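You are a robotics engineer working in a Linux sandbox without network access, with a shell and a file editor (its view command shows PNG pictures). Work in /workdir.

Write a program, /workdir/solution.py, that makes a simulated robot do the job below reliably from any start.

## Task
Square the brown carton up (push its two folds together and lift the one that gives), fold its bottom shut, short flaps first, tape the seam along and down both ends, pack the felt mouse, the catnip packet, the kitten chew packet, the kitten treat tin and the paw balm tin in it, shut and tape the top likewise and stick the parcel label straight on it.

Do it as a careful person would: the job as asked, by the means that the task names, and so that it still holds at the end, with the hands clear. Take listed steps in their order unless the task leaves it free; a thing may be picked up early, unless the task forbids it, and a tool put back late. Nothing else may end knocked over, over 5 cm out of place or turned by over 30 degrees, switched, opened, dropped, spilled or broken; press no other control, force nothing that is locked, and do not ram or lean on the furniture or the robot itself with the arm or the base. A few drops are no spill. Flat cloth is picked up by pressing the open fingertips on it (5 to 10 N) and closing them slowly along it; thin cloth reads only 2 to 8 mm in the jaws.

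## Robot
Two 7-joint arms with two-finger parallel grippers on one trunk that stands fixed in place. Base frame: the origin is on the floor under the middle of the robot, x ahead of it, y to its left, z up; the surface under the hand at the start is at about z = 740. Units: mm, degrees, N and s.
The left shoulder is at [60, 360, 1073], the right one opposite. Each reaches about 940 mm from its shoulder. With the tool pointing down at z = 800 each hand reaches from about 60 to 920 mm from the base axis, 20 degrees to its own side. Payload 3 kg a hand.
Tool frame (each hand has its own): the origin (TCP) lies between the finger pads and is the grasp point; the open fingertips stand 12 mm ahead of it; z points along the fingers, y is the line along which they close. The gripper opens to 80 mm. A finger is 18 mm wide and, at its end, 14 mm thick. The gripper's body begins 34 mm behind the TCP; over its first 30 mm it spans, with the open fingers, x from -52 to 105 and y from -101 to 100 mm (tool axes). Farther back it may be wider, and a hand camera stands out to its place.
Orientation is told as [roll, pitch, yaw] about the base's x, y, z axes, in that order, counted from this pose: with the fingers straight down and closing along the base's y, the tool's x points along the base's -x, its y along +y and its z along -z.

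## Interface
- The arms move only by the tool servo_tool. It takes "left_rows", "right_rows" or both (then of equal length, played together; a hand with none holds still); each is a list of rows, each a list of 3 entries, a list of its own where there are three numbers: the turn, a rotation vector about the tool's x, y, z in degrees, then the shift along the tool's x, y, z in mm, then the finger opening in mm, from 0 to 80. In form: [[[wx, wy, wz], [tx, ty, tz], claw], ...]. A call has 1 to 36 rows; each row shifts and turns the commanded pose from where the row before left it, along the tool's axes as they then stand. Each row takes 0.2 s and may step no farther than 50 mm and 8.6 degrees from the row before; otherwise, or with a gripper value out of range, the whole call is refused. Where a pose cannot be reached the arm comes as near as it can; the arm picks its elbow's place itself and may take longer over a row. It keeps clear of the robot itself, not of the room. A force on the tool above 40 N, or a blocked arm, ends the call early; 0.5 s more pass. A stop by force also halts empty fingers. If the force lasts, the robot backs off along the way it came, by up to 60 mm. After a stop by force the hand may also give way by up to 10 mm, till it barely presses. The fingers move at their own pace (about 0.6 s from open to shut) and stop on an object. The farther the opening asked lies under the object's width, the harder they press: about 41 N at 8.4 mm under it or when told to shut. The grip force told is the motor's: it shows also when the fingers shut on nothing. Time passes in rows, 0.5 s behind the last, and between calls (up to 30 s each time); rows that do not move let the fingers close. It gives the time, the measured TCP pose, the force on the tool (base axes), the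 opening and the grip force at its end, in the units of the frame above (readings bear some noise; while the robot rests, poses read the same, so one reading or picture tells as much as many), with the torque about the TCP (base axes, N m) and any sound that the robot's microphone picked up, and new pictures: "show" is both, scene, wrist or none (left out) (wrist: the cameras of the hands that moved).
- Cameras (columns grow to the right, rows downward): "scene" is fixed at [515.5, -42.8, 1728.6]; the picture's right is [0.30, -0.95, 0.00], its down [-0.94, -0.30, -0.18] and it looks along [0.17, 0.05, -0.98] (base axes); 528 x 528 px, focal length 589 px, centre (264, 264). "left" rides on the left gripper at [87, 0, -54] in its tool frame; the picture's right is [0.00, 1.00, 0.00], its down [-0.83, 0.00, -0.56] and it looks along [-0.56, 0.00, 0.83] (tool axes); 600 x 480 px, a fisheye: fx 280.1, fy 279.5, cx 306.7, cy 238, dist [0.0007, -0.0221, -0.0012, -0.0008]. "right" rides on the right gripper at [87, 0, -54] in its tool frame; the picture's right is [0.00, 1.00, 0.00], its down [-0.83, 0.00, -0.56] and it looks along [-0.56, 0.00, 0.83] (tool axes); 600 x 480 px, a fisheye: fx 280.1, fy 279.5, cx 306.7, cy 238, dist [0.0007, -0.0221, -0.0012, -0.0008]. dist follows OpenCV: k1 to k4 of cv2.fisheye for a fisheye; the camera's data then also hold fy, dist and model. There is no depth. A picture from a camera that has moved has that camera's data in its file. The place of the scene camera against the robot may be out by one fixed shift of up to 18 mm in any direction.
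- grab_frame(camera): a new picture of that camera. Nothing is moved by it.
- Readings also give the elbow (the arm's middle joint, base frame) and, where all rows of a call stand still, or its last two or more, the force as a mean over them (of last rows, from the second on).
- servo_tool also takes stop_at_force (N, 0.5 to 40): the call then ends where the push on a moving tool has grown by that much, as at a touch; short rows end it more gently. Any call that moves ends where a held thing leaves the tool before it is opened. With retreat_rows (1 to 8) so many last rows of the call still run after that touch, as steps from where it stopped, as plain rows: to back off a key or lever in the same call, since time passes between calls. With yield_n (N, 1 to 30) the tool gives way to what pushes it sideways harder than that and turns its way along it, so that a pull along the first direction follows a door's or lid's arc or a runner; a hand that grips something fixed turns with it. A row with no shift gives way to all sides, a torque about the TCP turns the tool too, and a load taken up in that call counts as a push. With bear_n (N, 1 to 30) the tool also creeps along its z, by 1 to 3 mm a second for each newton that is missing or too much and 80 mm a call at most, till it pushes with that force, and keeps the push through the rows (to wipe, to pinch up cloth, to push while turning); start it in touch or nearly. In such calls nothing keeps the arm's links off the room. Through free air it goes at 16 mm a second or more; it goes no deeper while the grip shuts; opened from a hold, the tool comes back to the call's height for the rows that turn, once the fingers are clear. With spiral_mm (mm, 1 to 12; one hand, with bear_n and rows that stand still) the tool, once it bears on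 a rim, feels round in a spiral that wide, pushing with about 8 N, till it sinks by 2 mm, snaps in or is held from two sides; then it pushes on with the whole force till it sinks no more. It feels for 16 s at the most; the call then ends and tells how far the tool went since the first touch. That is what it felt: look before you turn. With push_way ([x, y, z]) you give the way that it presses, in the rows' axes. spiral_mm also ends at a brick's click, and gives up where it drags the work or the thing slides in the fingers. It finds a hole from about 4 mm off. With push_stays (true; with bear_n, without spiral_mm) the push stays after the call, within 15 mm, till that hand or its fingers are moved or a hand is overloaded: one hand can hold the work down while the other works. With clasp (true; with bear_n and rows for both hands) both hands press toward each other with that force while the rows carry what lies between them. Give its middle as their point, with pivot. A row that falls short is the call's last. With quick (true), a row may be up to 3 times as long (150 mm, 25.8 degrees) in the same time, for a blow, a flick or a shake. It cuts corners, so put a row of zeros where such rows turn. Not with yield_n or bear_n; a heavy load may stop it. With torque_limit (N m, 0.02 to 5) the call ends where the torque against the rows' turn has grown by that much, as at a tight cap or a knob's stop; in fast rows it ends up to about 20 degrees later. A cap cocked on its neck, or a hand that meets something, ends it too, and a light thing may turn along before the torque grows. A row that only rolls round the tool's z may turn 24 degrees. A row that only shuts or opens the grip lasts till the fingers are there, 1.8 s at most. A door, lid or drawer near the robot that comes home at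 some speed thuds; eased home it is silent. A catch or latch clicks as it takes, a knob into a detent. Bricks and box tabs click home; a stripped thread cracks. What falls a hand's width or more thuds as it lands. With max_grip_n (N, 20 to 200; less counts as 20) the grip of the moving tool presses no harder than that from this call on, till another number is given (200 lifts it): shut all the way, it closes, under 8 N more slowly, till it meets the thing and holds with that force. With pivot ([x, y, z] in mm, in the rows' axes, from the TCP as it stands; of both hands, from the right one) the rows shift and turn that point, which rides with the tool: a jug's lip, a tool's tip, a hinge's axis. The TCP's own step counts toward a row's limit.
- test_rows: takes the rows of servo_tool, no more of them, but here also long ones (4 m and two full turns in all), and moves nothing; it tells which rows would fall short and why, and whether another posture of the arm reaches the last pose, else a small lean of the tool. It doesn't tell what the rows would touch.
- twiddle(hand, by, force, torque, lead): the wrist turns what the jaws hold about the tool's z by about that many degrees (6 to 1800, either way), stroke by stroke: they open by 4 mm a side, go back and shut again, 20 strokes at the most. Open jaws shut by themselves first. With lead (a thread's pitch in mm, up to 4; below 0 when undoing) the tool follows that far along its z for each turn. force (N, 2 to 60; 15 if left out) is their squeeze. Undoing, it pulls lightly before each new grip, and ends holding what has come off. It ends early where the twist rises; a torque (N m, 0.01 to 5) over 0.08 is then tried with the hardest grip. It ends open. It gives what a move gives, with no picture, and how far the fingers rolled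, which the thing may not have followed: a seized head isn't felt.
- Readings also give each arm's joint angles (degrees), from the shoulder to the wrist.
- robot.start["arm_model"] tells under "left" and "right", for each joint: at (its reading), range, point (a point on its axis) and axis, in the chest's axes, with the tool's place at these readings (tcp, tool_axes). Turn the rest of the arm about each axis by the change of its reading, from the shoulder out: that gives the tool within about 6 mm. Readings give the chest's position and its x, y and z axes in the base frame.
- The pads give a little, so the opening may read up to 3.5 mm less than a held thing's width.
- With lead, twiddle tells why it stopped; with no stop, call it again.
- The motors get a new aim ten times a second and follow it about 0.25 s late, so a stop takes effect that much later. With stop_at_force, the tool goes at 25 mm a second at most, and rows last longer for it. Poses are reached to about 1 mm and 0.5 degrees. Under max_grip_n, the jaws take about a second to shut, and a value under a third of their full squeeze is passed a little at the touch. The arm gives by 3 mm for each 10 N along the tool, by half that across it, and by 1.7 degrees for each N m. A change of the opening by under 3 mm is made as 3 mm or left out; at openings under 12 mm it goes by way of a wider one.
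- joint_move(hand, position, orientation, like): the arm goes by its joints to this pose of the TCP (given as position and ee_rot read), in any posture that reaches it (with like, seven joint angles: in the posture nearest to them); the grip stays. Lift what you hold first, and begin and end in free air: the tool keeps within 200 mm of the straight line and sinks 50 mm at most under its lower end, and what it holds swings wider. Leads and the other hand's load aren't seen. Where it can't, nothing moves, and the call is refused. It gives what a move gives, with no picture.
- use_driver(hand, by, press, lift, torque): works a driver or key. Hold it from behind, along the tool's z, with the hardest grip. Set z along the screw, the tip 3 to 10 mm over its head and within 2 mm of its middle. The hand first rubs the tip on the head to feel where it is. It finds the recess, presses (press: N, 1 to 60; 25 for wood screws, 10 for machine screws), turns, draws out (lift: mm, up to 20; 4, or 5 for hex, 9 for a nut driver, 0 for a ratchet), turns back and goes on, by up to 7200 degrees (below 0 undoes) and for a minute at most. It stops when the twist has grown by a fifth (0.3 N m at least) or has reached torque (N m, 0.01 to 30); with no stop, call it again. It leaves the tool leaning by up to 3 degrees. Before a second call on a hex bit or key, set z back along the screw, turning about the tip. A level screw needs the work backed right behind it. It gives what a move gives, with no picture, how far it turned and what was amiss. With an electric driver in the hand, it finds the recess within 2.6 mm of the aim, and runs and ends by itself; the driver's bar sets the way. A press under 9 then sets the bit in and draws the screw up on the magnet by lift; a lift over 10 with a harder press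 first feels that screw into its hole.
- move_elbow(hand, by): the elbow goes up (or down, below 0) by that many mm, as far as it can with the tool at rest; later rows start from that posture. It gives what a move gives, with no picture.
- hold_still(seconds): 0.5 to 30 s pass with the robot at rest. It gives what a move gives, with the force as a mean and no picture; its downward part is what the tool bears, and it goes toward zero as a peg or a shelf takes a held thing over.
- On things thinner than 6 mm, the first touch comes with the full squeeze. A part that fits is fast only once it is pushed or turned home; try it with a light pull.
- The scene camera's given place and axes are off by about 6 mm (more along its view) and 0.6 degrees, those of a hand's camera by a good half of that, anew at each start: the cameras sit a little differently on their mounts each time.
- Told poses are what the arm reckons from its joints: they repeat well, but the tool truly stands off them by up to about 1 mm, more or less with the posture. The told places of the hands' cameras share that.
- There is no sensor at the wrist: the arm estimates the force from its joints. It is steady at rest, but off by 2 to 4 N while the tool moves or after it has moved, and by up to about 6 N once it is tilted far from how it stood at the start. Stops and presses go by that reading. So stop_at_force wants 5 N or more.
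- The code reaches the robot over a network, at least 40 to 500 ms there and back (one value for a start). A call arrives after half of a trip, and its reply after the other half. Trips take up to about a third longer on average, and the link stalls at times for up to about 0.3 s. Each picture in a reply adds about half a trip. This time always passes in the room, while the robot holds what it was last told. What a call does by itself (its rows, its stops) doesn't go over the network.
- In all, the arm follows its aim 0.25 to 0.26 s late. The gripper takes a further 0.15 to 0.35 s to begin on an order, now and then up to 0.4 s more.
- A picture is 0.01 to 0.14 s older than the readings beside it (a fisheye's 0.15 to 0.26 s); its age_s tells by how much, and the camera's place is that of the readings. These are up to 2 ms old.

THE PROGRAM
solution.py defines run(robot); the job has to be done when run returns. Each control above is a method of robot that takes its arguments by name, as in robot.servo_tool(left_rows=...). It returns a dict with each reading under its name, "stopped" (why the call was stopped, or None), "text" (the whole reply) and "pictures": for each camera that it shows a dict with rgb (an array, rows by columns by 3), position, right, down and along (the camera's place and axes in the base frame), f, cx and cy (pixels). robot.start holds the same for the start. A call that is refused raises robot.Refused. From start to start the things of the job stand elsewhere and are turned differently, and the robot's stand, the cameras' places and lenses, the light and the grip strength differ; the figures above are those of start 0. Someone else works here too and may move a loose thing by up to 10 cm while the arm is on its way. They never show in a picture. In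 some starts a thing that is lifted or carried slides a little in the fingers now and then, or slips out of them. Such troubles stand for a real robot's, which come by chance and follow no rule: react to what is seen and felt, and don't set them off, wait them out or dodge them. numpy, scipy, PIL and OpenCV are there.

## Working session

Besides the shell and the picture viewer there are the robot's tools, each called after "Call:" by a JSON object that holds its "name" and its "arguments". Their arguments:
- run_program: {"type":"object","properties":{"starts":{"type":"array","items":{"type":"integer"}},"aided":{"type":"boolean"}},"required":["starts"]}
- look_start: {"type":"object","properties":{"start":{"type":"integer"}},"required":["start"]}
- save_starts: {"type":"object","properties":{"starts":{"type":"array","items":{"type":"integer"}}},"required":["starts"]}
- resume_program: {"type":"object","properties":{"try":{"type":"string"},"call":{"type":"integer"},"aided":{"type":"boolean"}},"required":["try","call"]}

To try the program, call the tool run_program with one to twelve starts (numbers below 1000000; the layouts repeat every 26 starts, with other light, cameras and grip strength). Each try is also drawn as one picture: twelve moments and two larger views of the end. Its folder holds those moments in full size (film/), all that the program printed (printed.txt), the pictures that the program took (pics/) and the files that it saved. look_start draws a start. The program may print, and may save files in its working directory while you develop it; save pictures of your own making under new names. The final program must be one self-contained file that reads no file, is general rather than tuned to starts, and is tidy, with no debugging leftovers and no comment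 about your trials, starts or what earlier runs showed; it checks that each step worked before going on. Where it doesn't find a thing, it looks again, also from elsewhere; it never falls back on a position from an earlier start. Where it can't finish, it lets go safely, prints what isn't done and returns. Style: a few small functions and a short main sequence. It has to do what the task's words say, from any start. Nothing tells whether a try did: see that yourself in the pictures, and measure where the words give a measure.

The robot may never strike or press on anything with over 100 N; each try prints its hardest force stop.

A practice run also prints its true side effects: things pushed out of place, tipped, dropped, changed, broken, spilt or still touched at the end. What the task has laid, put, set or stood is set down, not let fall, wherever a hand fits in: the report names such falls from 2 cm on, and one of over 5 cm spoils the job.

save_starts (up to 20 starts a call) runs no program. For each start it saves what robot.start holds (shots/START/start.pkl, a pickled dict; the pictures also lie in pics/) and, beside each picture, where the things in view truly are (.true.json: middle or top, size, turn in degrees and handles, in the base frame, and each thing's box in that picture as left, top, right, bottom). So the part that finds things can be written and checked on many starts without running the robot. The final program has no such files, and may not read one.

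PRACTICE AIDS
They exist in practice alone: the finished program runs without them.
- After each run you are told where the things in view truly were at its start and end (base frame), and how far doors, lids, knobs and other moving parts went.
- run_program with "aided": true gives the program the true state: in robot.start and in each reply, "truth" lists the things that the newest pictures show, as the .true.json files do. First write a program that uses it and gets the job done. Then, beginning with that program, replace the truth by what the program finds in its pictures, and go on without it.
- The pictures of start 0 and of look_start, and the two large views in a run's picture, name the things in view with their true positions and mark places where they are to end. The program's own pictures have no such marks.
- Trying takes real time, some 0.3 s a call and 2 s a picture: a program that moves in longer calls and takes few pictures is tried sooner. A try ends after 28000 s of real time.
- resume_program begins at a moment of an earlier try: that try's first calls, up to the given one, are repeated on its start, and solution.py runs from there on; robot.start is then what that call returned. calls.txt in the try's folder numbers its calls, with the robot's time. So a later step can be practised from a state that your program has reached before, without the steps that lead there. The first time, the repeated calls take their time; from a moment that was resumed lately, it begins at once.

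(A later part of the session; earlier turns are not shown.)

```bash
cd /workdir && cat src/e_pack.py src/f_label.py
```

```text
# The goods. A thing's frame lies in the middle of its top, x along its length.
Good = namedtuple('Good', 'name shape colour length width height grip_along grip_depth squeeze row pitch lean push_to top', defaults=[None])
PINK, GREEN, ORANGE = ((0.14, 0.28), (0.6, 0.62)), ((-2, -0.5), (-0.34, 0.2)), ((0.18, -1), (0.6, -0.1))
PURPLE, YELLOW = ((-0.1, 0.6), (0.35, 2)), ((-0.3, -2), (0.1, -0.38))
GOODS = (Good('felt mouse', 'soft', PINK, 68, 28, 25, 0, 8, 28, -1, 0, 0, 58),
         Good('catnip packet', 'block', GREEN, 84, 44, 32, 8, 5, 4, -1, 0, 26, -58),
         Good('kitten chew packet', 'block', ORANGE, 74, 50, 34, 7, 6, 4, -1, 8, 0, 0),
         Good('kitten treat tin', 'round', PURPLE, 50, 50, 42, 3, 11, 5, 1, 12, 25, -52),
         Good('paw balm tin', 'round', YELLOW, 42, 42, 28, 3, 7, 5, 1, 12, 0, 0))
BOARD, FLOOR = 750.0, -84.5
PACKING_PLACE, RIGHT_ASIDE = PLACE @ shift(z=RIM_UPRIGHT), hand((640, -480, 1080), -Z, -Y)
LOOKOUTS = [hand(place, -Z, camera) for place, camera in (
    ((760, 250, 990), -X), ((620, 130, 990), Y), ((820, 300, 990), X), ((560, 330, 1020), X), ((720, 440, 990), Y),
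    ((700, 380, 990), -Y), ((740, 0, 1020), -X), ((760, 0, 1020), X))]


def goods_board(label):
    return label @ shift(117, -42, -90), (170, 110, 15)


def good_block(good):
    return good.top @ shift(z=-good.height / 2), np.array([good.length, good.width, good.height]) / 2


def good_model(good, z, eye, x, y, yaw):
    middle, half = good_block(good._replace(top=level(x, y, z, yaw)))
    if good.shape == 'block':
        return solid((middle, half))
    radius, end, lying = half[0] + 0.5, half.min(), good.width < good.length
    middle = middle @ turn(X, 90 * lying)
    middle = middle @ turn(Z, np.angle(apply(inverse(middle), eye) @ (1, 1j, 0), deg=True))
    lid = (end - 8, radius) if lying else (end, radius - 2)
    rings = [ring(middle @ shift(z=z), size, 30) for z, size in ((end, radius + 0.5), lid, (-end, radius))]
    sides = apply(middle, grid((0,), (-radius, radius), (-end, end))).reshape(2, 2, 3)
    return np.vstack(rings + [sides]), [(middle, (radius * cos(a) - 1, radius * sin(a) - 1, end)) for a in (15, 45, 75)]


def fit_good(view, good, guess, base):
    """The thing near a guess, how well its edges fit there and how much of it shows its colour."""
    offsets = (grid((-15, 0, 15), (-15, 0, 15), (0, 90)) if good.shape == 'block'
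               else grid((0,), (0,), range(0, 360, 15)) if good.width < good.height else grid((-8, 8), (-8, 8), (0,)))
    model = partial(good_model, good, base + good.height, view.place)
    (x, y, yaw), quality = best_fit([view], model, around(guess, offsets), (6, 6, 7))
    good = good._replace(top=level(x, y, base + good.height, yaw))
    middle, half = good_block(good)
    return good, quality, view.shows(good.colour, apply(middle, half * grid(*[np.linspace(-0.7, 0.7, 5)] * 3))).mean()


def spot_good(view, good, label):
    """The thing as it stands, or lies on its side, on its board or on the table. The mouse is told by its colour alone.

    As glare may hide a colour, a thing that was seen before is also sought where it was then."""
    patches = [(patch, base) for base in (BOARD, TABLE) for patch in view.patches(good.colour, base + 0.6 * good.height)[:6]
               if patch[0] > 465 and -300 < patch[1] < 510 and patch[3] < 130 and np.linalg.norm(patch[:2] - view.place[:2]) < 360
               and (gap([(*patch[:2], TABLE)], [goods_board(label)]) < 0) == (base == BOARD)]
    if good.shape == 'soft':
        return next((good._replace(top=level(*patch[:2], base + good.height, patch[2]))
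                     for patch, base in patches if 55 < patch[3] < 85 and 20 < patch[4] < 40), None)
    if good.top is not None:
        patches.append((spot(good.top), good.top[2, 3] - good.height))
    best, least = None, 0.12
    for way in (good, good._replace(width=good.height, height=good.width)):
        for patch, base in patches:
            seen, quality, share = fit_good(view, way, patch[:3], base)
            quality *= (1 if share > 0.33 else 0.7 * (good.top is not None)) * (0.85 if way.width < way.height else 1)
            FITS.append((int(way.width < way.height), *np.round(spot(seen.top)).astype(int).tolist(), round(float(quality), 2), round(float(share), 1)))  # DEV
            if quality > least:
                best, least = seen, quality
    QUALITY[0] = least  # DEV
    return best


def things_about(arms, goods, label):
    """The blocks of the label's feeder and of those goods that the left hand sees."""
    view = look(arms, 'left')
    seen = [spot_good(view, good, label) for good in goods]
    return [good_block(good) for good in seen if good] + [(label, (60, 42, 8)), feeder_model(*spot(label))[1][1]]


def carton_blocks(box):
    return [(box, (114, 89, 93)), (box @ shift(y=HALF_W) @ turn(X, OPEN[3]) @ shift(z=45), (112, 10, 45))]


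@cache
def swept(opening):
    """The outline of the hand on its way to the tool's origin."""
    return np.vstack([hand_outline(shift(z=-back), opening) for back in (0, 18, 45, 85, 130)])


def strain(pose):
    """How awkward a pose is for the left arm."""
    twist = abs((heading(pose) + 50) % 360 - 180)
    folded = max(0, 340 - np.linalg.norm(apply(pose, -337 * Z) - SHOULDER['left']))
    return twist / 20 + 5 * max(0, twist - 150) + 10 * max(overreach('left', pose @ shift(z=-back)) for back in (0, 45)) + folded


def grip_pose(good, yaw, askew, roll=0, pitch=0):
    middle = good.top @ turn(Z, yaw) @ shift(good.grip_along, 0, -good.grip_depth)
    return middle @ turn(Z, askew) @ turn(X, roll) @ turn(Y, pitch) @ hand((0, 0, 0), -Z, X)


def choose_grip(good, blocks):
    """The grip that is in reach, keeps the hand clear on its way and is least askew: its pose, its opening and how clear it keeps."""
    def cost(angles):
        grip = grip_pose(good, *angles)
        outline = apply(grip, swept(opening(angles[1])))
        return (10 * max(0, 7 - gap(outline, blocks)) + np.linalg.norm(angles[1:] - (0, 0, good.pitch))
                + 200 * (outline[:, 2].min() < good.top[2, 3] - good.height) + strain(grip))

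    def opening(askew):
        return min(80, good.width + 22 + abs(askew) / 2 * (good.shape != 'soft'))

    if good.length == good.width:
        choices = grid(range(0, 360, 15), (0,), (-14, -7, 0, 7, 14), range(-42, 43, 6))
    else:
        choices = grid((0, 180), range(-30, 31, 10), range(-25, 26, 5), (-40, -30, -20, -10, 0, 12, 20, 28, 40))
        blocks = blocks + [good_block(good)] * (good.shape != 'soft')
    best = min(choices, key=cost)
    grip, wide = within_reach('left', grip_pose(good, *best), 7), opening(best[1])
    print('   choice', best, round(gap(apply(grip, swept(wide)), blocks)), good.top[:3, 3], good.height)  # DEV
    return grip, wide, gap(apply(grip, swept(wide)), blocks)


def push_clear(arms, good, blocks):
    """Push a thing that the hand cannot get round to where it can, with shut fingers from behind. Tells if there was a way."""
    def on_way(points, way):
        return np.vstack([points + part * way for part in (0, 0.25, 0.5, 0.75, 1)])

    def cost(way):
        return (np.linalg.norm(way) / 10 + 5 * max(0, 7 - max(gap(outline + way, blocks) for outline in grips))
                + max(0, 5 - gap(on_way(rim, way), blocks)) + 2 * max(0, abs(good.top[0, 3] + way[0] - 690) - 140))

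    grips = [apply(grip_pose(good, yaw, askew), swept(good.width + 22)) for yaw in (0, 180) for askew in (-20, 0, 20)]
    rim = apply(good.top, grid(np.linspace(-0.5, 0.5, 5), (-0.4, 0, 0.4), (1,)) * (good.length, good.width, 7 - good.height))
    plans = []
    for side, slant in grid(range(0, 360, 90), (-24, -12, 0, 12, 24)):
        track = good.top @ turn(Z, side + slant)
        price, far = min((cost(far * track[:3, 0]) + abs(slant) / 5, far) for far in range(24, 133, 12))
        behind, push = np.hypot(good.length * cos(side + slant), good.width * sin(side + slant)) / 2 + 26, (far + 12) * track[:3, 0]
        for yaw, askew, lean in grid(range(0, 360, 90), (-12, 0, 12), range(-32, 33, 8)) if price < 50 else ():
            start = track @ shift(-behind, 0, 10 - good.height) @ turn(Z, yaw + askew) @ turn(Y, lean) @ hand((0, 0, 0), -Z, X, TIP)
            room = gap(np.vstack([on_way(hand_outline(start, 0), way) for way in (push, 120 * Z)]), blocks)
            if room > 0:
                plans.append((price + 8 * max(0, 7 - room) + strain(start) / 4 + abs(askew) / 4 + abs(lean) / 12, start, push))
    if not plans:
        return False
    _, start, push = min(plans, key=lambda plan: plan[0])
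    print('   push', _, push, heading(start), start[:3, 2], gap(np.vstack([on_way(hand_outline(start, 0), way) for way in (push, 120 * Z)]), blocks))  # DEV
    arms.nudge(left=max(0, 990 - arms.aim['left'][2, 3]) * Z)
    arms.travel('left', shift(z=220) @ start, 0)
    arms.go(20, left=shift(z=70) @ start)
    arms.move(6, feel=7, left=start)
    show(arms, 'behind %s' % start[:3, 3], ('left',), q=True)  # DEV
    arms.move(5, feel=8, left=frame(push) @ arms.aim['left'])
    show(arms, 'pushed', ('left',), q=True)  # DEV
    arms.go(20, left=[frame(z * Z - 4 * unit(push)) @ arms.aim['left'] for z in (0, 220)])
    return True


def place_away_from(good, blocks):
    """A place for the carton that leaves room round a thing."""
    def cost(way):
        room = gap([good.top[:3, 3] - way], carton_blocks(PACKING_PLACE)[:1])
        return np.linalg.norm(way) / 5 - min(room, 110) + 5 * max(0, 12 - gap(foot + way, blocks))

    foot = apply(PACKING_PLACE, grid(np.linspace(-114, 114, 7), (-89, 0, 89), (FLOOR,)))
    return frame(min(grid(range(0, 101, 10), range(-100, 61, 10), (0,)), key=cost)) @ PACKING_PLACE


def drag_carton(arms, work, goal):
    """The right hand slides the open carton by its right flap. Tells if there was need to."""
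    def at_flap(box, z):
        return box @ hand((3, -HALF_W, z))

    if is_at(work.carton.frame, goal, 30):
        return False
    arms.nudge(25, left=max(0, 220 - arms.aim['left'][1, 3]) * Y)
    arms.travel('right', at_flap(work.carton.frame, 160), 40)
    box = see_box(arms, work.carton.frame, OPEN, ('right',)).frame
    arms.go(right=at_flap(box, 115))
    if arms.move(10, feel=8, right=at_flap(box, 60)) or not 1 < arms.jaws('right', 0, grip=200) < 7:
        raise Trouble('the flap is not in the fingers')
    arms.move(6, angle=2, right=[at_flap(box, 62), at_flap(goal, 62), at_flap(goal, 60)])
    show(arms, 'dragged', q=True)  # DEV
    arms.jaws('right', 40)
    arms.go(right=at_flap(goal, 160))
    work.carton = see_box(arms, goal, OPEN, ('right',))._replace(skew=None)
    arms.travel('right', RIGHT_ASIDE)
    return True


def search(arms, good, label):
    for place in LOOKOUTS:
        arms.travel('left', place, 80)
        seen = spot_good(look(arms, 'left'), good, label)
        report(arms, good.name, seen and seen.top)  # DEV
        if seen:
            return seen
    raise Trouble('the %s cannot be found' % good.name)


def low_way(good, grip, box, blocks):
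    """A clear way over the carton that only rises beside it, as a hard thing that falls from high up tumbles far."""
    def beside(height):
        return along(box, y=195 - 30 * good.row) @ inside(box, good, height)

    middle, half = good_block(good)
    outline = np.vstack([hand_outline(frame(), good.width), apply(inverse(grip) @ middle, grid((-1, 0, 1), (-1, 1), (-1,)) * half)])
    for back in (60, 85, 110, 130) if good.shape != 'soft' else ():
        start = grip @ shift(z=-back)
        way = [start, *way_round('left', start, beside((start - box)[2, 3])), beside(130), inside(box, good, 150)]
        poses = [between(a, b, part) for a, b in zip(way, way[1:]) for part in np.linspace(0, 1, 16)]
        if all(gap(apply(pose, outline), blocks) > 10 and not overreach('left', pose) for pose in poses):
            print('   low way', back)  # DEV
            return way
    return []


def pick(arms, work, good, others):
    """Take the thing up, and tell how it lay."""
    def blocks():
        return others + carton_blocks(work.carton.frame)

    def see(seen):
        return find(arms, good.name, lambda views: spot_good(views[0], seen, work.label), ('left',))

    def hover(seen):
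        grip, opening, room = choose_grip(seen, blocks())
        above = within_reach('left', grip @ shift(z=-130))
        high = shift(min(0, 790 - above[0, 3]), 0, 985 - above[2, 3]) @ above
        if np.linalg.norm(swing(inverse(above) @ arms.aim['left'])) + np.linalg.norm((above - arms.aim['left'])[:3, 3]) > 40:
            arms.nudge(left=max(0, 970 - arms.aim['left'][2, 3]) * Z + min(0, 790 - arms.aim['left'][0, 3]) * X)
            arms.travel('left', high, opening)
        arms.go(left=(above if room > 2.5 else high, opening))
        return grip, room > 2.5, [above, high]

    for tries_left in (3, 2, 1, 0):
        seen = home_in(search(arms, good, work.label), hover, see, lambda seen: seen.top)
        grip, clear, way_up = hover(seen)
        if clear or not (tries_left and (drag_carton(arms, work, place_away_from(seen, others)) or push_clear(arms, seen, blocks()))):
            break
    if clear:
        arms.go(left=grip @ shift(z=-45))
    if arms.move(12, feel=10, left=[grip] if clear else [way_up[0], grip]):
        raise Trouble('the hand met something on its way to the ' + good.name)
    for width in (seen.width, seen.height):
        if not arms.holds('left') or arms.claw['left'] > seen.width:
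            arms.jaws('left', max(0, width - good.squeeze), grip=20)
    print('   grip', arms.width('left'), arms.last['left_grip_force'])  # DEV
    if not arms.holds('left') or arms.width('left') > max(seen.width, seen.height) + 6:
        raise Trouble('the %s is not well in the fingers' % good.name)
    arms.move(10, left=grip @ shift(z=-40))
    arms.move(25, left=low_way(seen, grip, work.carton.frame, blocks()) or way_up)
    return seen


def inside(box, good, height, lean=0.0, x=0.0):
    """The hand in a thing's row. It only fits into the carton lengthwise and in the middle, with its camera over the other row."""
    aside = np.interp(height, (12, 27, 36), (0, 4, 10))
    tilt = turn(Y, lean) @ shift(z=-67) @ turn(X, good.row * good.pitch)
    return box @ shift(x, good.row * (22.5 + 0.85 * good.pitch) + aside, height + 67 * cos(lean)) @ tilt @ hand((0, 0, 0), -Z, -good.row * Y)


def put_in(arms, good, box):
    """Lower the thing till it stands, and let go. If it touches too soon, it is tried once more after a new look."""
    rest = FLOOR + max(26 if good.row < 0 else 31, (good.height - good.grip_depth) * cos(good.lean) + good.width / 2 * sin(good.lean))
    x = 0 if good.lean else 4
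    arms.travel('left', inside(box, good, 150), step=25)
    for highest in (rest + 12, -10):
        box = unless_moved(box, see_box(arms, box, OPEN, ('left',)).frame)
        way = [inside(box, good, height) for height in (130, 60, 36, 27, 12, 0)]
        arms.go(left=way[0])
        if not arms.move(12, feel=8, left=way[1:] + [inside(box, good, max(-20, rest + 22), good.lean), inside(box, good, rest + 12, good.lean, x)]):
            arms.move(2, feel=5, left=inside(box, good, rest, good.lean, x))
        show(arms, 'rest %.1f' % (rest + box[2, 3]), ('left',), q=True)  # DEV
        if not arms.holds('left'):
            raise Trouble('the %s has slipped' % good.name)
        if (arms.pose('left') - box)[2, 3] < highest:
            arms.jaws('left', max(good.width, arms.width('left')) + 8)
            arms.move(20, left=inside(box, good, max(-20, rest + 26), good.lean))
            return box
        arms.move(15, left=[pose for pose in way[::-1] if pose[2, 3] > arms.aim['left'][2, 3]] + [inside(box, good, 150)])
        box = see_box(arms, box, OPEN, ('left',)).frame
    raise Trouble('the %s does not go into the carton' % good.name)


def make_room(arms, good, box):
    """Put the shut fingers down beside the thing, and push it to its end of the carton by opening them."""
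    opening, (lean, first, last) = 2 * (abs(good.push_to) - 18), (26, 0, 4) if good.push_to > 0 else (0, 4, -4)
    arms.move(left=[(inside(box, good, -15, lean, first), 0)] * 2)
    if not arms.move(8, feel=8, left=inside(box, good, FLOOR + 29, lean, first)):
        arms.move(left=[(inside(box, good, FLOOR + 29, lean * (1 - part), first + (last - first) * part), part * opening) for part in np.linspace(0.1, 1, 10)])
        show(arms, 'swept', ('left',), q=True)  # DEV
        arms.move(left=(inside(box, good, FLOOR + 29), opening - 20))


def lies_in(arms, work, good):
    """Look into the carton from above the thing's own row, then from above the other, and tell whether the thing is there."""
    for row in (good.row, -good.row):
        arms.travel('left', inside(work.carton.frame, good._replace(row=row), 150), 80)
        work.carton = see_box(arms, work.carton.frame, OPEN, ('left',))._replace(skew=None)
        packed(arms, work.carton.frame)  # DEV
        points = apply(work.carton.frame, grid(range(-110, 111, 2), range(-85, 86, 2), (FLOOR + good.height,)))
        area = 4 * look(arms, 'left').shows(good.colour, points, points).sum()
        print('   in box', good.name, area)  # DEV
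        if area > 180:
            return True
    return False


def pack(good, arms, work):
    arms.go(right=RIGHT_ASIDE)
    if good.name in work.touched and lies_in(arms, work, good):
        return
    work.touched.add(good.name)
    arms.travel('left', LOOKOUTS[0], 80)
    others = things_about(arms, [other for other in GOODS if other.name not in work.touched], work.label)
    beside_table = (shift(0, 420, -35) @ work.label, (500, 200, 100))
    good = pick(arms, work, good, others + [goods_board(shift(z=-2) @ work.label), gun_board(work.gun), beside_table])
    drag_carton(arms, work, PACKING_PLACE)
    box = put_in(arms, good, work.carton.frame)
    if good.push_to:
        make_room(arms, good, box)
    arms.move(20, left=[inside(box, good, height) for height in (-15, 0, 12, 27, 36, 60)])
    arms.move(left=inside(box, good, 150))
    if not lies_in(arms, work, good):
        raise Trouble('the %s is not in the carton' % good.name)


# The label. Its frame lies in its middle, x toward the end that is not overhanging.
LABEL_HALF, LABEL_ROW = 57.0, -43.0
SLOPE = X * cos(50) - Z * sin(50)
OVER_FEEDER = hand((600, 290, 1000))
LABEL_FACE = grid(range(-15, 51, 5), range(-30, 31, 10), (0,))


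def feeder_model(x, y, yaw):
    label = level(x, y, 825, yaw)
    return solid((label, (LABEL_HALF, 38, 0.01)), (label @ shift(32, 0, -39), (53, 60, 36)))


def see_label(arms):
    def finder(views):
        found = locate(views, feeder_model, [(600, 290, 0)], (20, 20, 5), 0.35)
        label = None if found is None else level(*found[:2], 825, found[2])
        return label if label is not None and views[0].pale(apply(label, LABEL_FACE)) else None

    return find(arms, 'label', finder, ('left',))


def take_label(arms, label):
    """Pinch the end that overhangs the feeder and peel the label off."""
    pinch = label @ hand((9 - LABEL_HALF, 0, 10), SLOPE, Y)
    arms.jump('left', shift(-30, 0, 120) @ pinch, POSTURE['left label'])
    if arms.last['left_elbow'][2] < 1310:  # A low elbow would stand out beside the table.
        arms.call('move_elbow', hand='left', by=1340 - arms.last['left_elbow'][2])
    show(arms, 'elbow %s' % arms.last['left_elbow'], ('left',), q=True)  # DEV
    arms.go(left=(along(label, -40, 0, 20) @ pinch, 40))
    arms.go(step=8, left=along(label, -40) @ pinch)
    if arms.move(5, feel=8, left=pinch):
        raise Trouble('the hand met something on its way to the label')
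    shut = [(shift(z=3) @ pinch, 0)] * 3
    for way in ([(pinch, 12)] * 3 + shut, shut, shut, *[along(label, x, 0, z) @ pinch for x, z in ((8, 22), (15, 40), (45, 95))]):
        with suppress(Trouble):  # The jaws shut only as the label bends into them, which the robot may take for a loss.
            arms.move(6, grip=200, left=way)
    show(arms, 'peeled %s' % arms.last['left_elbow'], ('left',), q=True)  # DEV
    arms.go(left=shift(z=150) @ pinch)
    if look(arms, 'left').pale(apply(label, LABEL_FACE)):
        raise Trouble('the label has not come off its feeder')


def stick_label(arms, box):
    """Lay the hanging label on the front flap from its far end, hold it there while the fingers come off the glue, and press it on."""
    def held(angle, chord=99, rise=0):
        return box @ hand((LABEL_HALF + 5 - chord * cos(angle), LABEL_ROW + 1, CARD / 2 + rise + chord * sin(angle)), SLOPE, Y, TIP)

    def presser(x, z, lean=0):
        return box @ hand((x, LABEL_ROW, CARD / 2 + z), -Z * cos(lean) - X * sin(lean), X, (9, 0, 12))

    arms.go(left=[held(61, 102, 70), held(61, 102, 15)])
    arms.move(3, left=held(61, 102, -2))
    arms.move(5, left=[held(angle) for angle in (55, 48, 40, 32, 25, 18, 12)])
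    arms.travel('right', box @ hand((130, -130, 130), -Z, X), 44)
    arms.go(right=[presser(90, 60, 25), presser(50, 8, 25)])
    arms.touch('right', 20, 2)
    depth = (arms.aim['right'] - presser(50, 0, 25))[2, 3]
    show(arms, 'held %.1f' % depth, q=True)  # DEV
    arms.jaws('left', 14)
    arms.move(3, left=along(box, -30) @ arms.aim['left'])
    arms.go(left=[along(box, -30, y, z) @ arms.aim['left'] for y, z in ((0, 60), (330, 150))])
    arms.nudge(right=15 * Z)
    arms.move(6, right=[presser(x, z) for x in np.linspace(58, -40, 7) for z in (8, 8, 3, depth, depth, depth, 8, 8)])
    show(arms, 'dabbed', q=True)  # DEV
    arms.go(right=box @ hand((60, -43, 130), -Z, X))


def check_label(arms, box):
    def model(x, y, yaw):
        return solid((level(x, y, box[2, 3] + CARD, yaw), (LABEL_HALF, 38, 0.01)))

    label = find(arms, 'label on the carton', lambda views: locate(views, model, [spot(box @ shift(y=LABEL_ROW))], (10, 10, 4), 0.35), ('right',))
    x, y, yaw = spot(inverse(see_parcel(arms, box, ('right',))) @ level(*label[:2], 0, label[2]))
    print('   label at', x, y, yaw)  # DEV
    if abs(yaw) > 6 or np.hypot(x / 2, y - LABEL_ROW) > 10:
        raise Trouble('the label sits askew on the carton')


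def label_box(arms, work):
    arms.travel('right', hand((680, -400, 1000), -Z, -Y), 80)
    arms.travel('left', OVER_FEEDER, 80)
    take_label(arms, see_label(arms))
    arms.travel('right', work.carton.frame @ hand((110, -20, 110), -Z, X))
    box = unless_moved(work.carton.frame, see_parcel(arms, work.carton.frame, ('right',)))
    arms.travel('right', hand((680, -400, 1000), -Z, -Y))
    stick_label(arms, box)
    peek(arms, 'labelled', ('right',))  # DEV
    check_label(arms, box)
```

```bash
cd /workdir && cat src/c_carton.py
```

```text
# The carton. A standing carton's frame lies in the middle of its upper opening, level with the long flaps' creases.
# Its flaps come in the order near, far, right, left, and their angles count inward.
CARD, FLAP, HALF_L, HALF_W, DEEP, TAPE = 3.6, 86.5, 111.8, 86.8, 91.0, 48.0
RIM_BOTTOM_UP, RIM_UPRIGHT = 916.5, 832.5
OPEN, SHUT = (0, 0, 0, -30), (90, 90, 90, 90)
PART_SHUT = ((55, 0, 0, -30), (55, 55, 0, -30), (87, 84, 42, -30), (88, 88, 52, 50))
PLACE = level(581, -115, 0, -20)
BEYOND_CARTON = hand((170, -30, 120))
POSTURE = {'down': (0, 10, 0, 110, 0, 60, 0), 'left ahead': (78, 38, -23, 113, -111, 64, 68),
           'right across': (-3, 22, 17, 114, 80, 75, 54), 'left clasp': (10, 40, 5, 110, 85, 85, -143),
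           'right clasp': (0, 25, 0, 145, 100, 75, -165), 'left upright': (70, 30, -12, 125, -115, 75, -12),
           'left label': (-60, 25, 65, 150, -135, 27, 25), 'right gun': (-19, 20, 15, 105, -5, 55, -5)}
Carton = namedtuple('Carton', 'frame skew flaps')
Tube = namedtuple('Tube', 'wall rise')


def left_wall(skew):
    return shift(85 * sin(skew), 85 * cos(skew))


def carton_model(box, skew, upper=(0, 0, 0, 0), lower=0):
    walls = (shift(-110) @ turn(Z, -90 - skew), shift(110) @ turn(Z, 90 - skew), inverse(left_wall(skew)), left_wall(skew) @ turn(Z, 180))
    blocks = []
    for wall, half, high, angle in zip(walls, (85, 85, 110, 110), (41.5, 41.5, 45.5, 45.5), upper):
        middle = box @ wall @ shift(0, -CARD / 2, -DEEP / 2)
        blocks.append((middle, (half, CARD / 2, high)))
        for end, bend in ((1, angle), (-1, 180 - lower)):
            blocks.append((middle @ shift(z=end * high) @ turn(X, -bend) @ shift(z=FLAP / 2), (half - 2.5, CARD / 2, FLAP / 2)))
    return solid(*blocks)


def on_long_wall(x, y, yaw, skew):
    """The frame of the carton that lies on a long wall, whose middle is at x, y."""
    return level(x, y, TABLE + CARD, yaw) @ frame(axes=np.column_stack([-Y, Z, -X])) @ left_wall(skew) @ shift(z=DEEP / 2)


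def on_end_wall(x, y, yaw, skew):
    return level(x, y, TABLE + 110 + CARD, yaw) @ turn(Y, -90) @ turn(Z, skew)


def tube_model(x, y, yaw, skew):
    return carton_model(on_long_wall(x, y, yaw, skew), skew)


def left_flap_tip(box, skew, yaw):
    return level(*apply(box @ left_wall(skew), (0, CARD / 2, FLAP)), yaw)


def spot(pose):
    return (*pose[:2, 3], heading(pose))


def is_at(box, goal, slack=8):
    return np.linalg.norm((goal - box)[:2, 3]) < slack and abs(heading(goal) - heading(box)) < slack / 4


def see_tube(arms, near=None):
    """The lying carton: the frame of its lower long wall and the angle by which its short walls have risen."""
    def finder(views):
        found = (None, 0)
        if near:
            guesses = around((*spot(near.wall), 90 - near.rise), CORNERS * (6, 6, 2))
            found = best_fit(views, tube_model, guesses, (8, 8, 3, min(7, near.rise / 4)))
        for rise in rises if found[1] < 0.135 else ():
            if found[1] < 0.165:
                guesses = grid(range(560, 840, 50), range(-200, 130, 50), (-20, -2, 16, 34), (90 - rise,))
                found = max(found, best_fit(views, tube_model, guesses, (22, 22, 7, min(7, rise / 4))), key=lambda found: found[1])
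                print('   tube search', rise, found)  # DEV
        QUALITY[0] = found[1]  # DEV
        return found[0] if found[1] > 0.12 else None

    rises = (near.rise,) if near and near.rise < 60 else (2, 10, 22, 38, 55, 72)
    x, y, yaw, skew = find(arms, 'lying carton', finder, HANDS)
    return Tube(level(x, y, TABLE, yaw), 90 - skew)


def see_box(arms, box, flaps, free, busy=(), skew=None):
    """The standing carton, which is thought to be near `box`, with its flaps as in `flaps` or in one of its rows."""
    upright = box[2, 3] < RIM_BOTTOM_UP - 1

    def model(x, y, yaw, skew, *flaps):
        return carton_model(level(x, y, box[2, 3], yaw), skew, flaps, 90 * upright)

    guesses = [(*spot(box), (-2 if upright else 2) if skew is None else skew, *row) for row in np.atleast_2d(flaps)]
    spread = (8, 8, 3, 1.5 if skew is None else 4) + (2 if flaps is SHUT else 7,) * 4
    found = find(arms, 'carton', lambda views: locate(views, model, guesses, spread, 0.13, not busy), free, busy)
    return Carton(level(*found[:2], box[2, 3], found[2]), found[3], found[4:])


def see_parcel(arms, box, free):
    """The frame of the taped carton, which looks like a block with a band round it."""
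    def model(x, y, yaw, skew):
        middle = level(x, y, (box[2, 3] + TABLE) / 2, yaw) @ frame(axes=np.column_stack([X, Y + X * sin(skew), Z]))
        half = np.array([HALF_L, HALF_W, (box[2, 3] - TABLE) / 2]) + CARD / 2
        return solid((middle, half), (middle, (half[0], TAPE / 2, half[2])))

    x, y, yaw, _ = find(arms, 'carton', lambda views: locate(views, model, [(*spot(box), 0)], (8, 8, 3, 2), 0.2), free)
    return level(x, y, box[2, 3], yaw)


def unless_moved(box, seen):
    """A look from a poorer place only counts if the carton has clearly moved."""
    return seen if np.linalg.norm((seen - box)[:2, 3]) > 7 or abs(heading(seen) - heading(box)) > 4 else box


def fold_fingers(wall, left, right, squeeze, lean_left, lean_right):
    """The hands at the two folds, which have risen by the angles `left` and `right` about the crease between them."""
    crease, poses = wall @ shift(0, -110, CARD), {}
    for h, side, length, rise, lean, tip in (('left', 1, 220, left, lean_left, 10.6), ('right', -1, 170, right, lean_right, 9.6)):
        fold = length * (side * Y * cos(rise) + Z * sin(rise)) - side * squeeze * Y
        poses[h] = crease @ hand(fold, -Z * cos(lean) - side * Y * sin(lean), side * Y, (-9 - CARD * sin(max(left, right)), 0, tip))
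    return poses


def first_touch(tube, squeeze):
    """The numbers for the fingers on the carton as it lies. The left ones lean out, so that they push at the crease itself."""
    return 0, max(0, tube.rise - 2), squeeze, max(4, tube.rise - 44), min(0, tube.rise - 17)


def lack_of_room(tube, blocks):
    """The shift of the lying carton that lets the hands get at both its folds."""
    outlines = [hand_outline(pose, 50) for pose in fold_fingers(tube.wall, *first_touch(tube, -4)).values()]
    corners = apply(tube.wall, grid((-132, 132), (110, -110 - 170 * cos(tube.rise)), (CARD,)))

    def cost(way):
        tight = np.interp([gap(outline + way, blocks) for outline in outlines], (-1, 2, 5, 10), (90, 30, 4, 0)).sum()
        return tight + np.linalg.norm(way) / 12 + max(0, -gap(corners + way, blocks)) / 3

    print('   room', [round(gap(outline, blocks)) for outline in outlines], round(gap(corners, blocks)))  # DEV
    if gap(np.vstack(outlines), blocks) > 2.5:
        return 0 * X
    return min(grid(range(-112, 73, 8), range(-90, 91, 3), (0,)), key=cost)


def draw_aside(arms, tube, way):
    """The nearer hand presses on the carton's upper crease and slides it."""
    rise = max(0, tube.rise - 2)
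    crease = tube.wall @ shift(0, 110 - 170 * cos(rise), 2 * CARD + 170 * sin(rise))
    h, other, side = ('left', 'right', 1) if crease[1, 3] > -40 else ('right', 'left', -1)
    arms.go(**{other: hand((680, crease[1, 3] - 300 * side, 1020), -Z, -side * Y)})
    arms.go(**{h: [(crease @ hand(z * Z, -Z, side * Y, TIP), 50) for z in (130, 20)]})
    arms.touch(h, 45, 3)
    arms.nudge(3, **{h: way + 4 * unit(way)})
    arms.nudge(**{h: 130 * Z})


def reach_folds(arms, tube, blocks):
    """Hover over the carton's folds, once there is room at both."""
    for _ in range(6):
        way = lack_of_room(tube, blocks)
        print('   way', way)  # DEV
        if way.any():
            draw_aside(arms, tube, way)
        expected = Tube(frame(way) @ tube.wall, tube.rise)
        arms.go(**{h: (shift(z=130) @ pose, 50) for h, pose in fold_fingers(expected.wall, 0, tube.rise, -8, -15, -15).items()})
        tube = see_tube(arms, expected)
        if np.linalg.norm((tube.wall - expected.wall)[:3, 3]) < 12 and not lack_of_room(tube, blocks).any():
            return tube
    raise Trouble("the fingers find no room at the carton's folds")


def seat_fingers(arms, h, tube):
    """Feel a hand down into the gap beside its fold."""
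    for slack in (4, 1.5, 7, -1):
        pose = fold_fingers(tube.wall, *first_touch(tube, -slack))[h]
        arms.go(15, **{h: shift(z=15) @ pose})
        arms.move(1.5, feel=6, **{h: pose})
        show(arms, 'seat %.1f' % slack, (h,))  # DEV
        if (arms.pose(h) - pose)[2, 3] < 2:
            return
    raise Trouble("the fingers do not get down beside the carton's fold")


def bend_creases(arms, tube, goal):
    """Push the two folds together, lift the one that gives and bend the creases past square, as they spring back."""
    arms.go(25, **{h: shift(z=50) @ pose for h, pose in fold_fingers(tube.wall, *first_touch(tube, -4)).items()})
    for h in HANDS:
        seat_fingers(arms, h, tube)
    # Each key holds its rows, how far the carton has been drawn to its goal, and the numbers for the fingers.
    keys = ((0, 0, 0, 0, -2, 4, -15), (7, 0, 0, 0, 11, 4, -15), (10, 0, 0, 4, 12, 4, -10), (6, 0, 0.2, 10, 10, 4, -3), (7, 0, 0.5, 20, 8, 4, -2),
            (8, 0.4, 0.7, 35, 6, 4, -5), (10, 1, 0.7, 50, 4.5, 5, -6), (10, 1, 25, 60, 2, 15, 3), (12, 1, 58, 62, 1, 18, 15), (8, 1, 66, 72, 1, 28, 24),
            (3, 1, 66, 72, 1, 28, 24), (8, 1, 58, 62, 0, 18, 15), (8, 1, 32, 74, 0, 30, 15), (8, 1, 12, 86, 0, 36, 15))
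    states = np.vstack([np.linspace(a[1:], b[1:], b[0] + 1)[1:] for a, b in zip(keys, keys[1:])])
    poses = [fold_fingers(between(tube.wall, goal, state[0]), *np.maximum(state[1:], first_touch(tube, -2))) for state in states]
    arms.move(**{h: [pose[h] for pose in poses] for h in HANDS})
    arms.nudge(2, left=12 * Y + 4 * Z, right=2 * Z - 3 * Y)
    arms.nudge(left=20 * Y + 120 * Z)
    arms.nudge(4, right=5 * Z - 40 * Y)
    arms.nudge(right=120 * Z - 100 * Y)


def square_up(arms, work):
    arms.go(left=hand((680, 130, 1020), -Z, Y), right=hand((680, -200, 1020), -Z, -Y))
    work.tube = see_tube(arms)
    if work.tube.rise < 60:
        goal = level(660, min(-105, work.label[1, 3] - 395), TABLE, 0)
        bend_creases(arms, reach_folds(arms, work.tube, work.blocks), goal)
        arms.go(left=(hand((600, 40, 1060)), 80), right=(hand((640, -340, 1060)), 80))
        work.tube = see_tube(arms, Tube(goal, 73))
    if work.tube.rise < 60:
        raise Trouble('the carton does not stay square')


def pinch_flap(arms, grip, posture, approach, squeeze):
    arms.jump('left', frame(approach) @ grip, POSTURE[posture])
    arms.go(left=[(shift(-75, 0, approach[2] / 3) @ grip, 70), shift(-60) @ grip])
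    arms.move(15, left=grip)
    if not 1 < arms.jaws('left', 0, grip=squeeze) < 7:
        raise Trouble('the flap is not in the fingers')


def stand_on_end(arms, grip, rim, camera, skew):
    """Tip the carton up by the pinched flap and set it down at its place."""
    way = []
    for part in np.linspace(0, 1, 16)[1:]:
        height = TABLE + (rim + 63.5 - TABLE) * sin(90 * part) + (grip[2, 3] - TABLE) * cos(90 * part) + min(130 * part, 25)
        way.append(shift(*grip[:2, 3] + part * ((650, -40) - grip[:2, 3]), height) @ turn(Y, 90 * part) @ frame(axes=grip[:3, :3]))
    arms.move(left=way)
    show(arms, 'up', q=True)  # DEV
    goal = PLACE @ turn(Z, 0.4 * (skew - np.clip(skew, -2.3, 2.3))) @ shift(z=rim)
    held = goal @ left_wall(skew) @ hand((0, CARD / 2, 72), -Z, camera)
    arms.move(angle=7, left=shift(z=28) @ held, right=(goal @ hand((30, -240, 200), -Z, -Y), 0))
    for last in (False, False, True):
        arms.move(10, left=held)
        arms.touch('left', 25)
        carton = see_box(arms, goal, (0, 0, 0, 0), ('right',), ('left',), skew)
        if last or is_at(carton.frame, goal):
            return carton
        arms.nudge(5, left=14 * Z)
        held = between(carton.frame, goal, 0.75) @ inverse(carton.frame) @ arms.aim['left']


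def splay_flap(arms, carton):
    """Bend the pinched left flap outward, while the right hand holds the carton down."""
    crease = carton.frame @ left_wall(carton.skew) @ shift(y=CARD / 2)
    steady = carton.frame @ inverse(left_wall(carton.skew)) @ hand((25, -CARD / 2, FLAP), -Z, -Y, TIP)
    pinched = inverse(crease) @ arms.aim['left']
    arms.go(right=[shift(z=z) @ steady for z in (70, 10)])
    arms.touch('right', 20, 2)
    show(arms, 'down %s' % pinched[:3, 3])  # DEV
    arms.move(left=[crease @ turn(X, -bend) @ pinched for bend in (*np.linspace(0, 65, 13), 65, *np.linspace(65, 35, 5))])
    arms.jaws('left', 30)
    arms.move(left=arms.aim['left'] @ shift(z=-70))
    arms.go(right=[shift(z=50) @ steady, crease @ hand((15, -420, 190), -Z, -Y)])
    return carton._replace(flaps=OPEN)


def stand_bottom_up(arms, work):
    """Take the lying carton by its upper flap and stand it on its top flaps."""
    arms.go(left=(hand((600, 40, 1060)), 80), right=(hand((640, -340, 1060)), 80))
    work.tube = see_tube(arms, work.tube)
    if work.tube.rise < 60:
        square_up(arms, work)
    wall, rise = work.tube
    grip = left_flap_tip(on_long_wall(*spot(wall), 90 - rise), 90 - rise, heading(wall)) @ hand((25, 0, 0), X, Y)
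    pinch_flap(arms, grip, 'left ahead', (-50, 60, 110), 40)
    carton = stand_on_end(arms, grip, RIM_BOTTOM_UP, -X, 91 - rise)
    work.carton = splay_flap(arms, carton)


def lay_on_end_wall(arms, work):
    """Clasp the bottom-up carton between the hands and lay it on its far wall, with its opening toward the robot."""
    def clasp(part, slack=0.0, rise=0.0):
        angle = 90 * part
        height = TABLE + 175.6 * sin(angle) + 158 * cos(angle) + min(150 * part, 12, 150 - 150 * part) + rise
        middle = level(*(start[:2, 3] + part * ((715, -120) - start[:2, 3])), height, heading(start) * (1 - part)) @ turn(Y, angle)
        return {h: middle @ hand(side * (HALF_W + CARD / 2 + slack) * Y, -side * Y, -Z, TIP) for h, side in zip(HANDS, (1, -1))}

    arms.travel('left', work.carton.frame @ hand((0, 250, 170), -Z, Y))
    arms.travel('right', work.carton.frame @ hand((100, -200, 170), -Z, -Y))
    start = unless_moved(work.carton.frame, see_parcel(arms, work.carton.frame, HANDS)) @ shift(-62, 0, -18.5)
    for h, opening in zip(HANDS, (0, 50)):
        arms.jump(h, clasp(0, 60, 170)[h], POSTURE[h + ' clasp'])
        arms.go(**{h: (clasp(0, 40, 60)[h], opening)})
    arms.go(**clasp(0, 12))
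    arms.move(3, **clasp(0, -5))
    show(arms, 'clasp')  # DEV
    poses = [clasp(0, -5, 4)] + [clasp(part, -5, 4) for part in np.linspace(0, 1, 21)[1:]]
    arms.move(15, **{h: [pose[h] for pose in poses] for h in HANDS})
    arms.move(2, **clasp(1, -5, -2))
    show(arms, 'down')  # DEV
    arms.move(3, **clasp(1, 10, -2))
    arms.go(**{h: [clasp(1, 50, 20)[h], clasp(1, 70, 200)[h]] for h in HANDS})
    arms.jump('right', hand((680, -400, 1100)), POSTURE['down'])


def stand_upright(arms, work):
    """Take the lying carton by its left flap and stand it on its bottom."""
    def model(x, y, yaw, skew):
        return carton_model(on_end_wall(x, y, yaw, skew), skew, lower=90)

    arms.go(left=hand((560, 50, 1120)))
    x, y, yaw, skew = find(arms, 'carton on its end', lambda views: locate(views, model, [(643, -119, 0, -2)], (10, 8, 3, 1.5), 0.16), ('left',))
    grip = left_flap_tip(on_end_wall(x, y, yaw, skew), skew, yaw) @ hand((25, 0, 0), X, Z)
    pinch_flap(arms, grip, 'left upright', (-90, 40, 170), 200)
    work.carton = splay_flap(arms, stand_on_end(arms, grip, RIM_UPRIGHT, X, -2.3))


def flap_edge(crease, inward, angle, reach=FLAP):
    """A point on the outer face of a flap that is folded in by `angle`."""
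    return crease + reach * (Z * cos(angle) + inward * sin(angle)) + CARD / 2 * (Z * sin(angle) - inward * cos(angle))


def press_and_roll(first, last):
    """Pairs of flap angle and depth of pressing: the pads bear on the flap's edge and take it over by friction."""
    first = first * (abs(first) > 5)
    angles = [a for a in (3, 6, 10, 15, 21, 28, 35, 45, 55, 65, 75, 85, 95, 104, 112) if first < a <= last]
    depths = np.interp([first] + angles, (0, 14, 30, 50), (5, 4.5, 2, 0.5))
    return [(first, depths[0] - short) for short in (25, 13, 7, 4, 2, 0)] + list(zip(angles, depths[1:]))


def fold_short_flap(arms, h, carton):
    """The left hand takes the near flap, the right hand the far one."""
    end, camera = (-1, Y) if h == 'left' else (1, Y * cos(32) - X * sin(32))

    def fingers(angle, depth):
        point = flap_edge(end * HALF_L * X - 4 * Z, -end * X, angle, FLAP - depth) + 3 * end * X
        return box @ hand(point + Z * 15 * np.tan(np.radians(max(0, angle - 90))), -Z, camera, TIP)

    arms.travel(h, carton.frame @ hand((30 * end, 5 - 5 * end, 160), -Z, camera), 0)
    box, skew, flaps = see_box(arms, carton.frame, carton.flaps, (h,), skew=carton.skew)
    start = flaps[HANDS.index(h)]
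    if start < 42:
        keys = press_and_roll(start, 112)
        arms.go(**{h: fingers(keys[0][0], -35)})
        arms.move(**{h: [fingers(*key) for key in keys] + [fingers(112, 0.5)] * 2
                     + [fingers(angle, 0) for angle in (95, 78, 62)] + [shift(z=z) @ fingers(55, 0) for z in (5, 40, 75)]})
        flaps[HANDS.index(h)] = 55
    arms.go(**{h: box @ (hand((-60, 300, 180), -Z, Y) if h == 'left' else hand((45, -200, 200)))})
    return Carton(box, None, flaps)


def fold_right_flap(arms, box, start):
    """The left hand holds both short flaps down till the right long flap has come over them."""
    def on_edge(angle, depth):
        dip = max(0, angle - 35)
        point = flap_edge(45 * X - HALF_W * Y, Y, angle, FLAP - depth)
        return box @ hand(point, Y * cos(dip) - Z * sin(dip), Z, (-9, 0, 0))

    hold, keys = box @ hand((0, 14, -4.2), -Z, Y, TIP), press_and_roll(start, 35)
    arms.go(left=(shift(z=80) @ hold, 80), right=(on_edge(keys[0][0], -40), 0))
    arms.move(left=[(shift(z=z) @ hold, np.interp(z, (0, 12, 40), (62, 64, 80))) for z in np.linspace(72, 0, 10)])
    arms.move(right=[on_edge(*key) for key in keys])
    arms.move(left=[hold @ shift(out, 0, -up) for up, out in ((10, 0), (25, 3), (45, 8), (70, 15), (100, 25), (130, 40))])
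    arms.move(left=box @ hand((-75, 100, 170)), right=[on_edge(48, 0.5)])
    arms.move(right=[on_edge(angle, 0.5) for angle in (56, 64, 72, 80, 80, 80)]
              + [on_edge(angle, -1) for angle in (72, 64, 56, 48, 40)] + [on_edge(30, -12), on_edge(15, -20)])


def shut_long_flaps(arms, carton):
    """The right hand lays its flap down; the left one brings the other over and stays, holding the seam."""
    def on_face(angle):
        return box @ hand(flap_edge(90 * X - HALF_W * Y, Y, angle, 55), Y * sin(35) - Z * cos(35), Z, BACK_EDGE)

    def astride(angle):
        crease = HALF_W * Y - 82 * X
        at_tip = crease + min(62, FLAP * cos(angle) - 10) * Z + (CARD / 2 - FLAP * sin(angle)) * Y
        return box @ hand((flap_edge(crease, -Y, angle, 62) if angle > 0 else at_tip) - 25 * Y, -Z, -X, TIP)

    box = carton.frame
    arms.move(right=[along(box, 0, -25, 25) @ on_face(35)] + [on_face(a) for a in (25, 35, 45, 55, 65, 75, 83, 88, 91, 94)])
    box, _, (*_, splay) = see_box(arms, box, [(90, 90, 89, carton.flaps[3] - more) for more in (0, 25)], ('left',))
    first = min(-30, splay)
    arms.go(left=(along(box, 0, 17, 45) @ astride(first), 50))
    arms.move(15, left=[along(box, 0, 17) @ astride(first)] + [astride(angle) for angle in np.linspace(first - 7, 90, 18)])
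    arms.nudge(2, left=-4 * Z)
    show(arms, 'shut')  # DEV
    arms.move(right=[along(box, 0, -out, up) @ on_face(94) for out, up in ((20, 40), (150, 140))])
    arms.go(right=box @ BEYOND_CARTON)
    box, _, flaps = see_box(arms, box, grid((90,), (90,), (89, 55), (89, 50, splay)), ('right',), ('left',))
    if min(flaps[2:]) < 75:
        raise Trouble('the long flaps are not held shut')
    return box


def shut_flaps(arms, carton):
    """Fold in the flaps that are still open, the short ones first."""
    for h in HANDS:
        carton = fold_short_flap(arms, h, carton)
    arms.jump('right', carton.frame @ hand((45, -230, 160), Y, Z), POSTURE['right across'])
    arms.go(left=(carton.frame @ hand((0, 14, 150), -Z, Y), 80))
    carton = see_box(arms, carton.frame, carton.flaps, ('left',))
    if carton.flaps[2] < 25:
        if min(carton.flaps[:2]) < 42:
            raise Trouble('a short flap does not stay folded')
        fold_right_flap(arms, carton.frame, carton.flaps[2])
        carton = see_box(arms, carton.frame, (87, 84, 38, carton.flaps[3]), ('left',))
    else:
        arms.go(left=carton.frame @ hand((-75, 100, 170)))
    if carton.flaps[2] < 25:
        raise Trouble('a long flap does not stay folded')
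    return shut_long_flaps(arms, carton)


def taping_place(view, rim):
    """Where the hand with the tape gun has room behind the carton: nearer than usual if the white leaflet leans there."""
    table = np.median(view.tone[100:400, 150:450] @ (-1, 0, 1))
    for back in range(45, 0, -3):
        foot = apply(PLACE, (388 - 0.36 * (rim - TABLE) - back, -25, TABLE)) + grid((0,), (0, 8, 16, 24), (0,))
        if (sample(view.tone, view.project(foot)) @ (-1, 0, 1)).max() > table + 0.25:
            return PLACE @ shift(-back, 0, rim)
    return PLACE @ shift(z=rim)


def slide_carton(arms, work, goal):
    """The right hand joins the left on the shut flaps, and together they slide the carton."""
    for _ in range(2):
        box = work.carton.frame
        if not is_at(box, goal):
            press = box @ hand((100, -38, -2.5), -Z * cos(8) - X * sin(8), -X, BACK_EDGE)
            arms.go(right=[(shift(z=z) @ press, 50) for z in (50, 14)])
            arms.move(2, right=press)
            show(arms, 'both', q=True)  # DEV
            arms.move(4, angle=1, **{h: goal @ inverse(box) @ arms.aim[h] for h in HANDS})
            show(arms, 'slid')  # DEV
            arms.go(right=[shift(z=40) @ arms.aim['right'], goal @ BEYOND_CARTON])
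            work.carton = work.carton._replace(frame=see_box(arms, goal, SHUT, ('right',), ('left',)).frame)
```

```bash
cd /workdir && cat k43.py ed.py rs.py pv.py lp.py; ls
```

```text
from lp import *
import solution as S, time
out=[]
for f in sorted(glob.glob('runs/103_start7[4-9]/v*gun.pkl')+glob.glob('runs/100_start*/v*gun.pkl')+glob.glob('runs/103_start8*/v*gun.pkl')+glob.glob('runs/09[38]*/v*gun.pkl')+glob.glob('runs/104*/v00*gun.pkl')+glob.glob('runs/104*/v01[0-2]*gun.pkl')+glob.glob('runs/103_start74/v022*')):
    if 'start74/v0' in f and int(f.split('/v')[1][:3])>30: continue
    d=lp(f); v=S.View(d['pics']['right'],d['poses']['right'],d['offset']['right'])
    home=S.level(856,-517,779,0) if 'start74' in f else None
    t=time.time(); g=S.spot_gun(v,home,[]); t=time.time()-t
    if 'start74' in f or g is None or np.abs(np.array(S.spot(g))-d['found']).max()>2.5: print(f[5:],g is not None and np.round([*S.spot(g),g[2,3]]),d['found'],'q%.2f t%.1f'%(S.QUALITY[0],t))
    out.append(S.QUALITY[0])
print(len(out),min(out))
def sub(f,a,b):
    f='src/'+f+'.py'; s=open(f).read(); assert s.count(a)==1,(f,a,s.count(a)); open(f,'w').write(s.replace(a,b))
def cut(f,a,b,new):
    f='src/'+f+'.py'; s=open(f).read(); i=s.index(a); j=s.index(b,i+1) if b else len(s); open(f,'w').write(s[:i]+new+s[j:])
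#!/usr/bin/env python3
# rs.py run count [extra.py] -> solution.py that goes on from that step's checkpoint
import sys,base64,os
d=open('runs/%s/ck%s.pkl'%(sys.argv[1].replace('_','_start'),sys.argv[2]),'rb').read()
s=open('src/z_main.py').read()
s=s.replace("    while steps and insist","""    import base64; name, state, arms.camera_offset, arms.claw = pickle.loads(base64.b64decode(%r))
    vars(work).update(state)
    if 'carton' in state: work.carton = Carton(*state['carton'])
    if 'tube' in state: work.tube = Tube(*state['tube'])
    steps = steps[[n for n, _ in steps].index(name):][:%s]
    while steps and insist"""%(base64.b64encode(d),os.environ.get('N','99')))
if len(sys.argv)>3: s+='\n'+open(sys.argv[3]).read()
open('t_x.py','w').write(s); os.system('sh b.sh t_x.py')
#!/usr/bin/env python3
# pv.py cols scale run:num:cam[:crop] ... -> v/a.png
import sys,os
from lp import *
fs=[]
for a in sys.argv[3:]:
    r,n,c,*crop=a.split(':'); f=glob.glob('runs/%s/v%03d_*.pkl'%(r.replace('_','_start'),int(n)))[0]
    o='v/%s_%s%s.png'%(r,n,c); cv2.imwrite(o,lp(f)['pics'][{'l':'left','r':'right','s':'scene'}[c]]['rgb'][...,::-1]); fs.append(o+''.join(':'+k for k in crop))
os.system('python3 m.py %s %s %s'%(sys.argv[1],sys.argv[2],' '.join(fs)))
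import pickle, cv2, numpy as np, glob
def lp(f):
    d = pickle.load(open(f, 'rb'))
    for k, p in d['pics'].items():
        p['rgb'] = cv2.imdecode(p['rgb'], 1)
    return d
b.sh
dev
e1.py
e10.py
e2.py
e3.py
e4.py
e5.py
e6.py
e7.py
e8.py
e9.py
ed.py
ev.py
fit1.py
g1.py
g10.py
g11.py
g2.py
g3.pkl
g3.py
g4.py
g5.py
g6.py
g7.py
g8.py
g9.py
h1.py
h2.py
h3.py
k.py
k1.py
k11.py
k12.py
k13.py
k14.py
k15.py
k16.py
k17.py
k18.py
k19.py
k2.py
k20.py
k21.py
k22.py
k23.py
k24.py
k25.py
k26.py
k27.py
k28.py
k29.py
k3.py
k30.py
k31.py
k32.py
k33.py
k4.py
k40.py
k41.py
k42.py
k43.py
k5.py
k6.py
k7.py
k8.py
k9.py
kin.py
layouts.pkl
log.txt
lp.py
m.py
old
pics
pv.py
rs.py
runs
shots
solution.py
src
start0
t1.py
t_drop.py
t_main.py
t_pack.py
t_sq.py
t_tape.py
t_v.py
t_x.py
t_y.py
t_y_094.py
t_z.py
tab.py
tab2.py
tab3.py
tv.sh
v
vis.py
x_in.py
x_near.py
x_t.py
```

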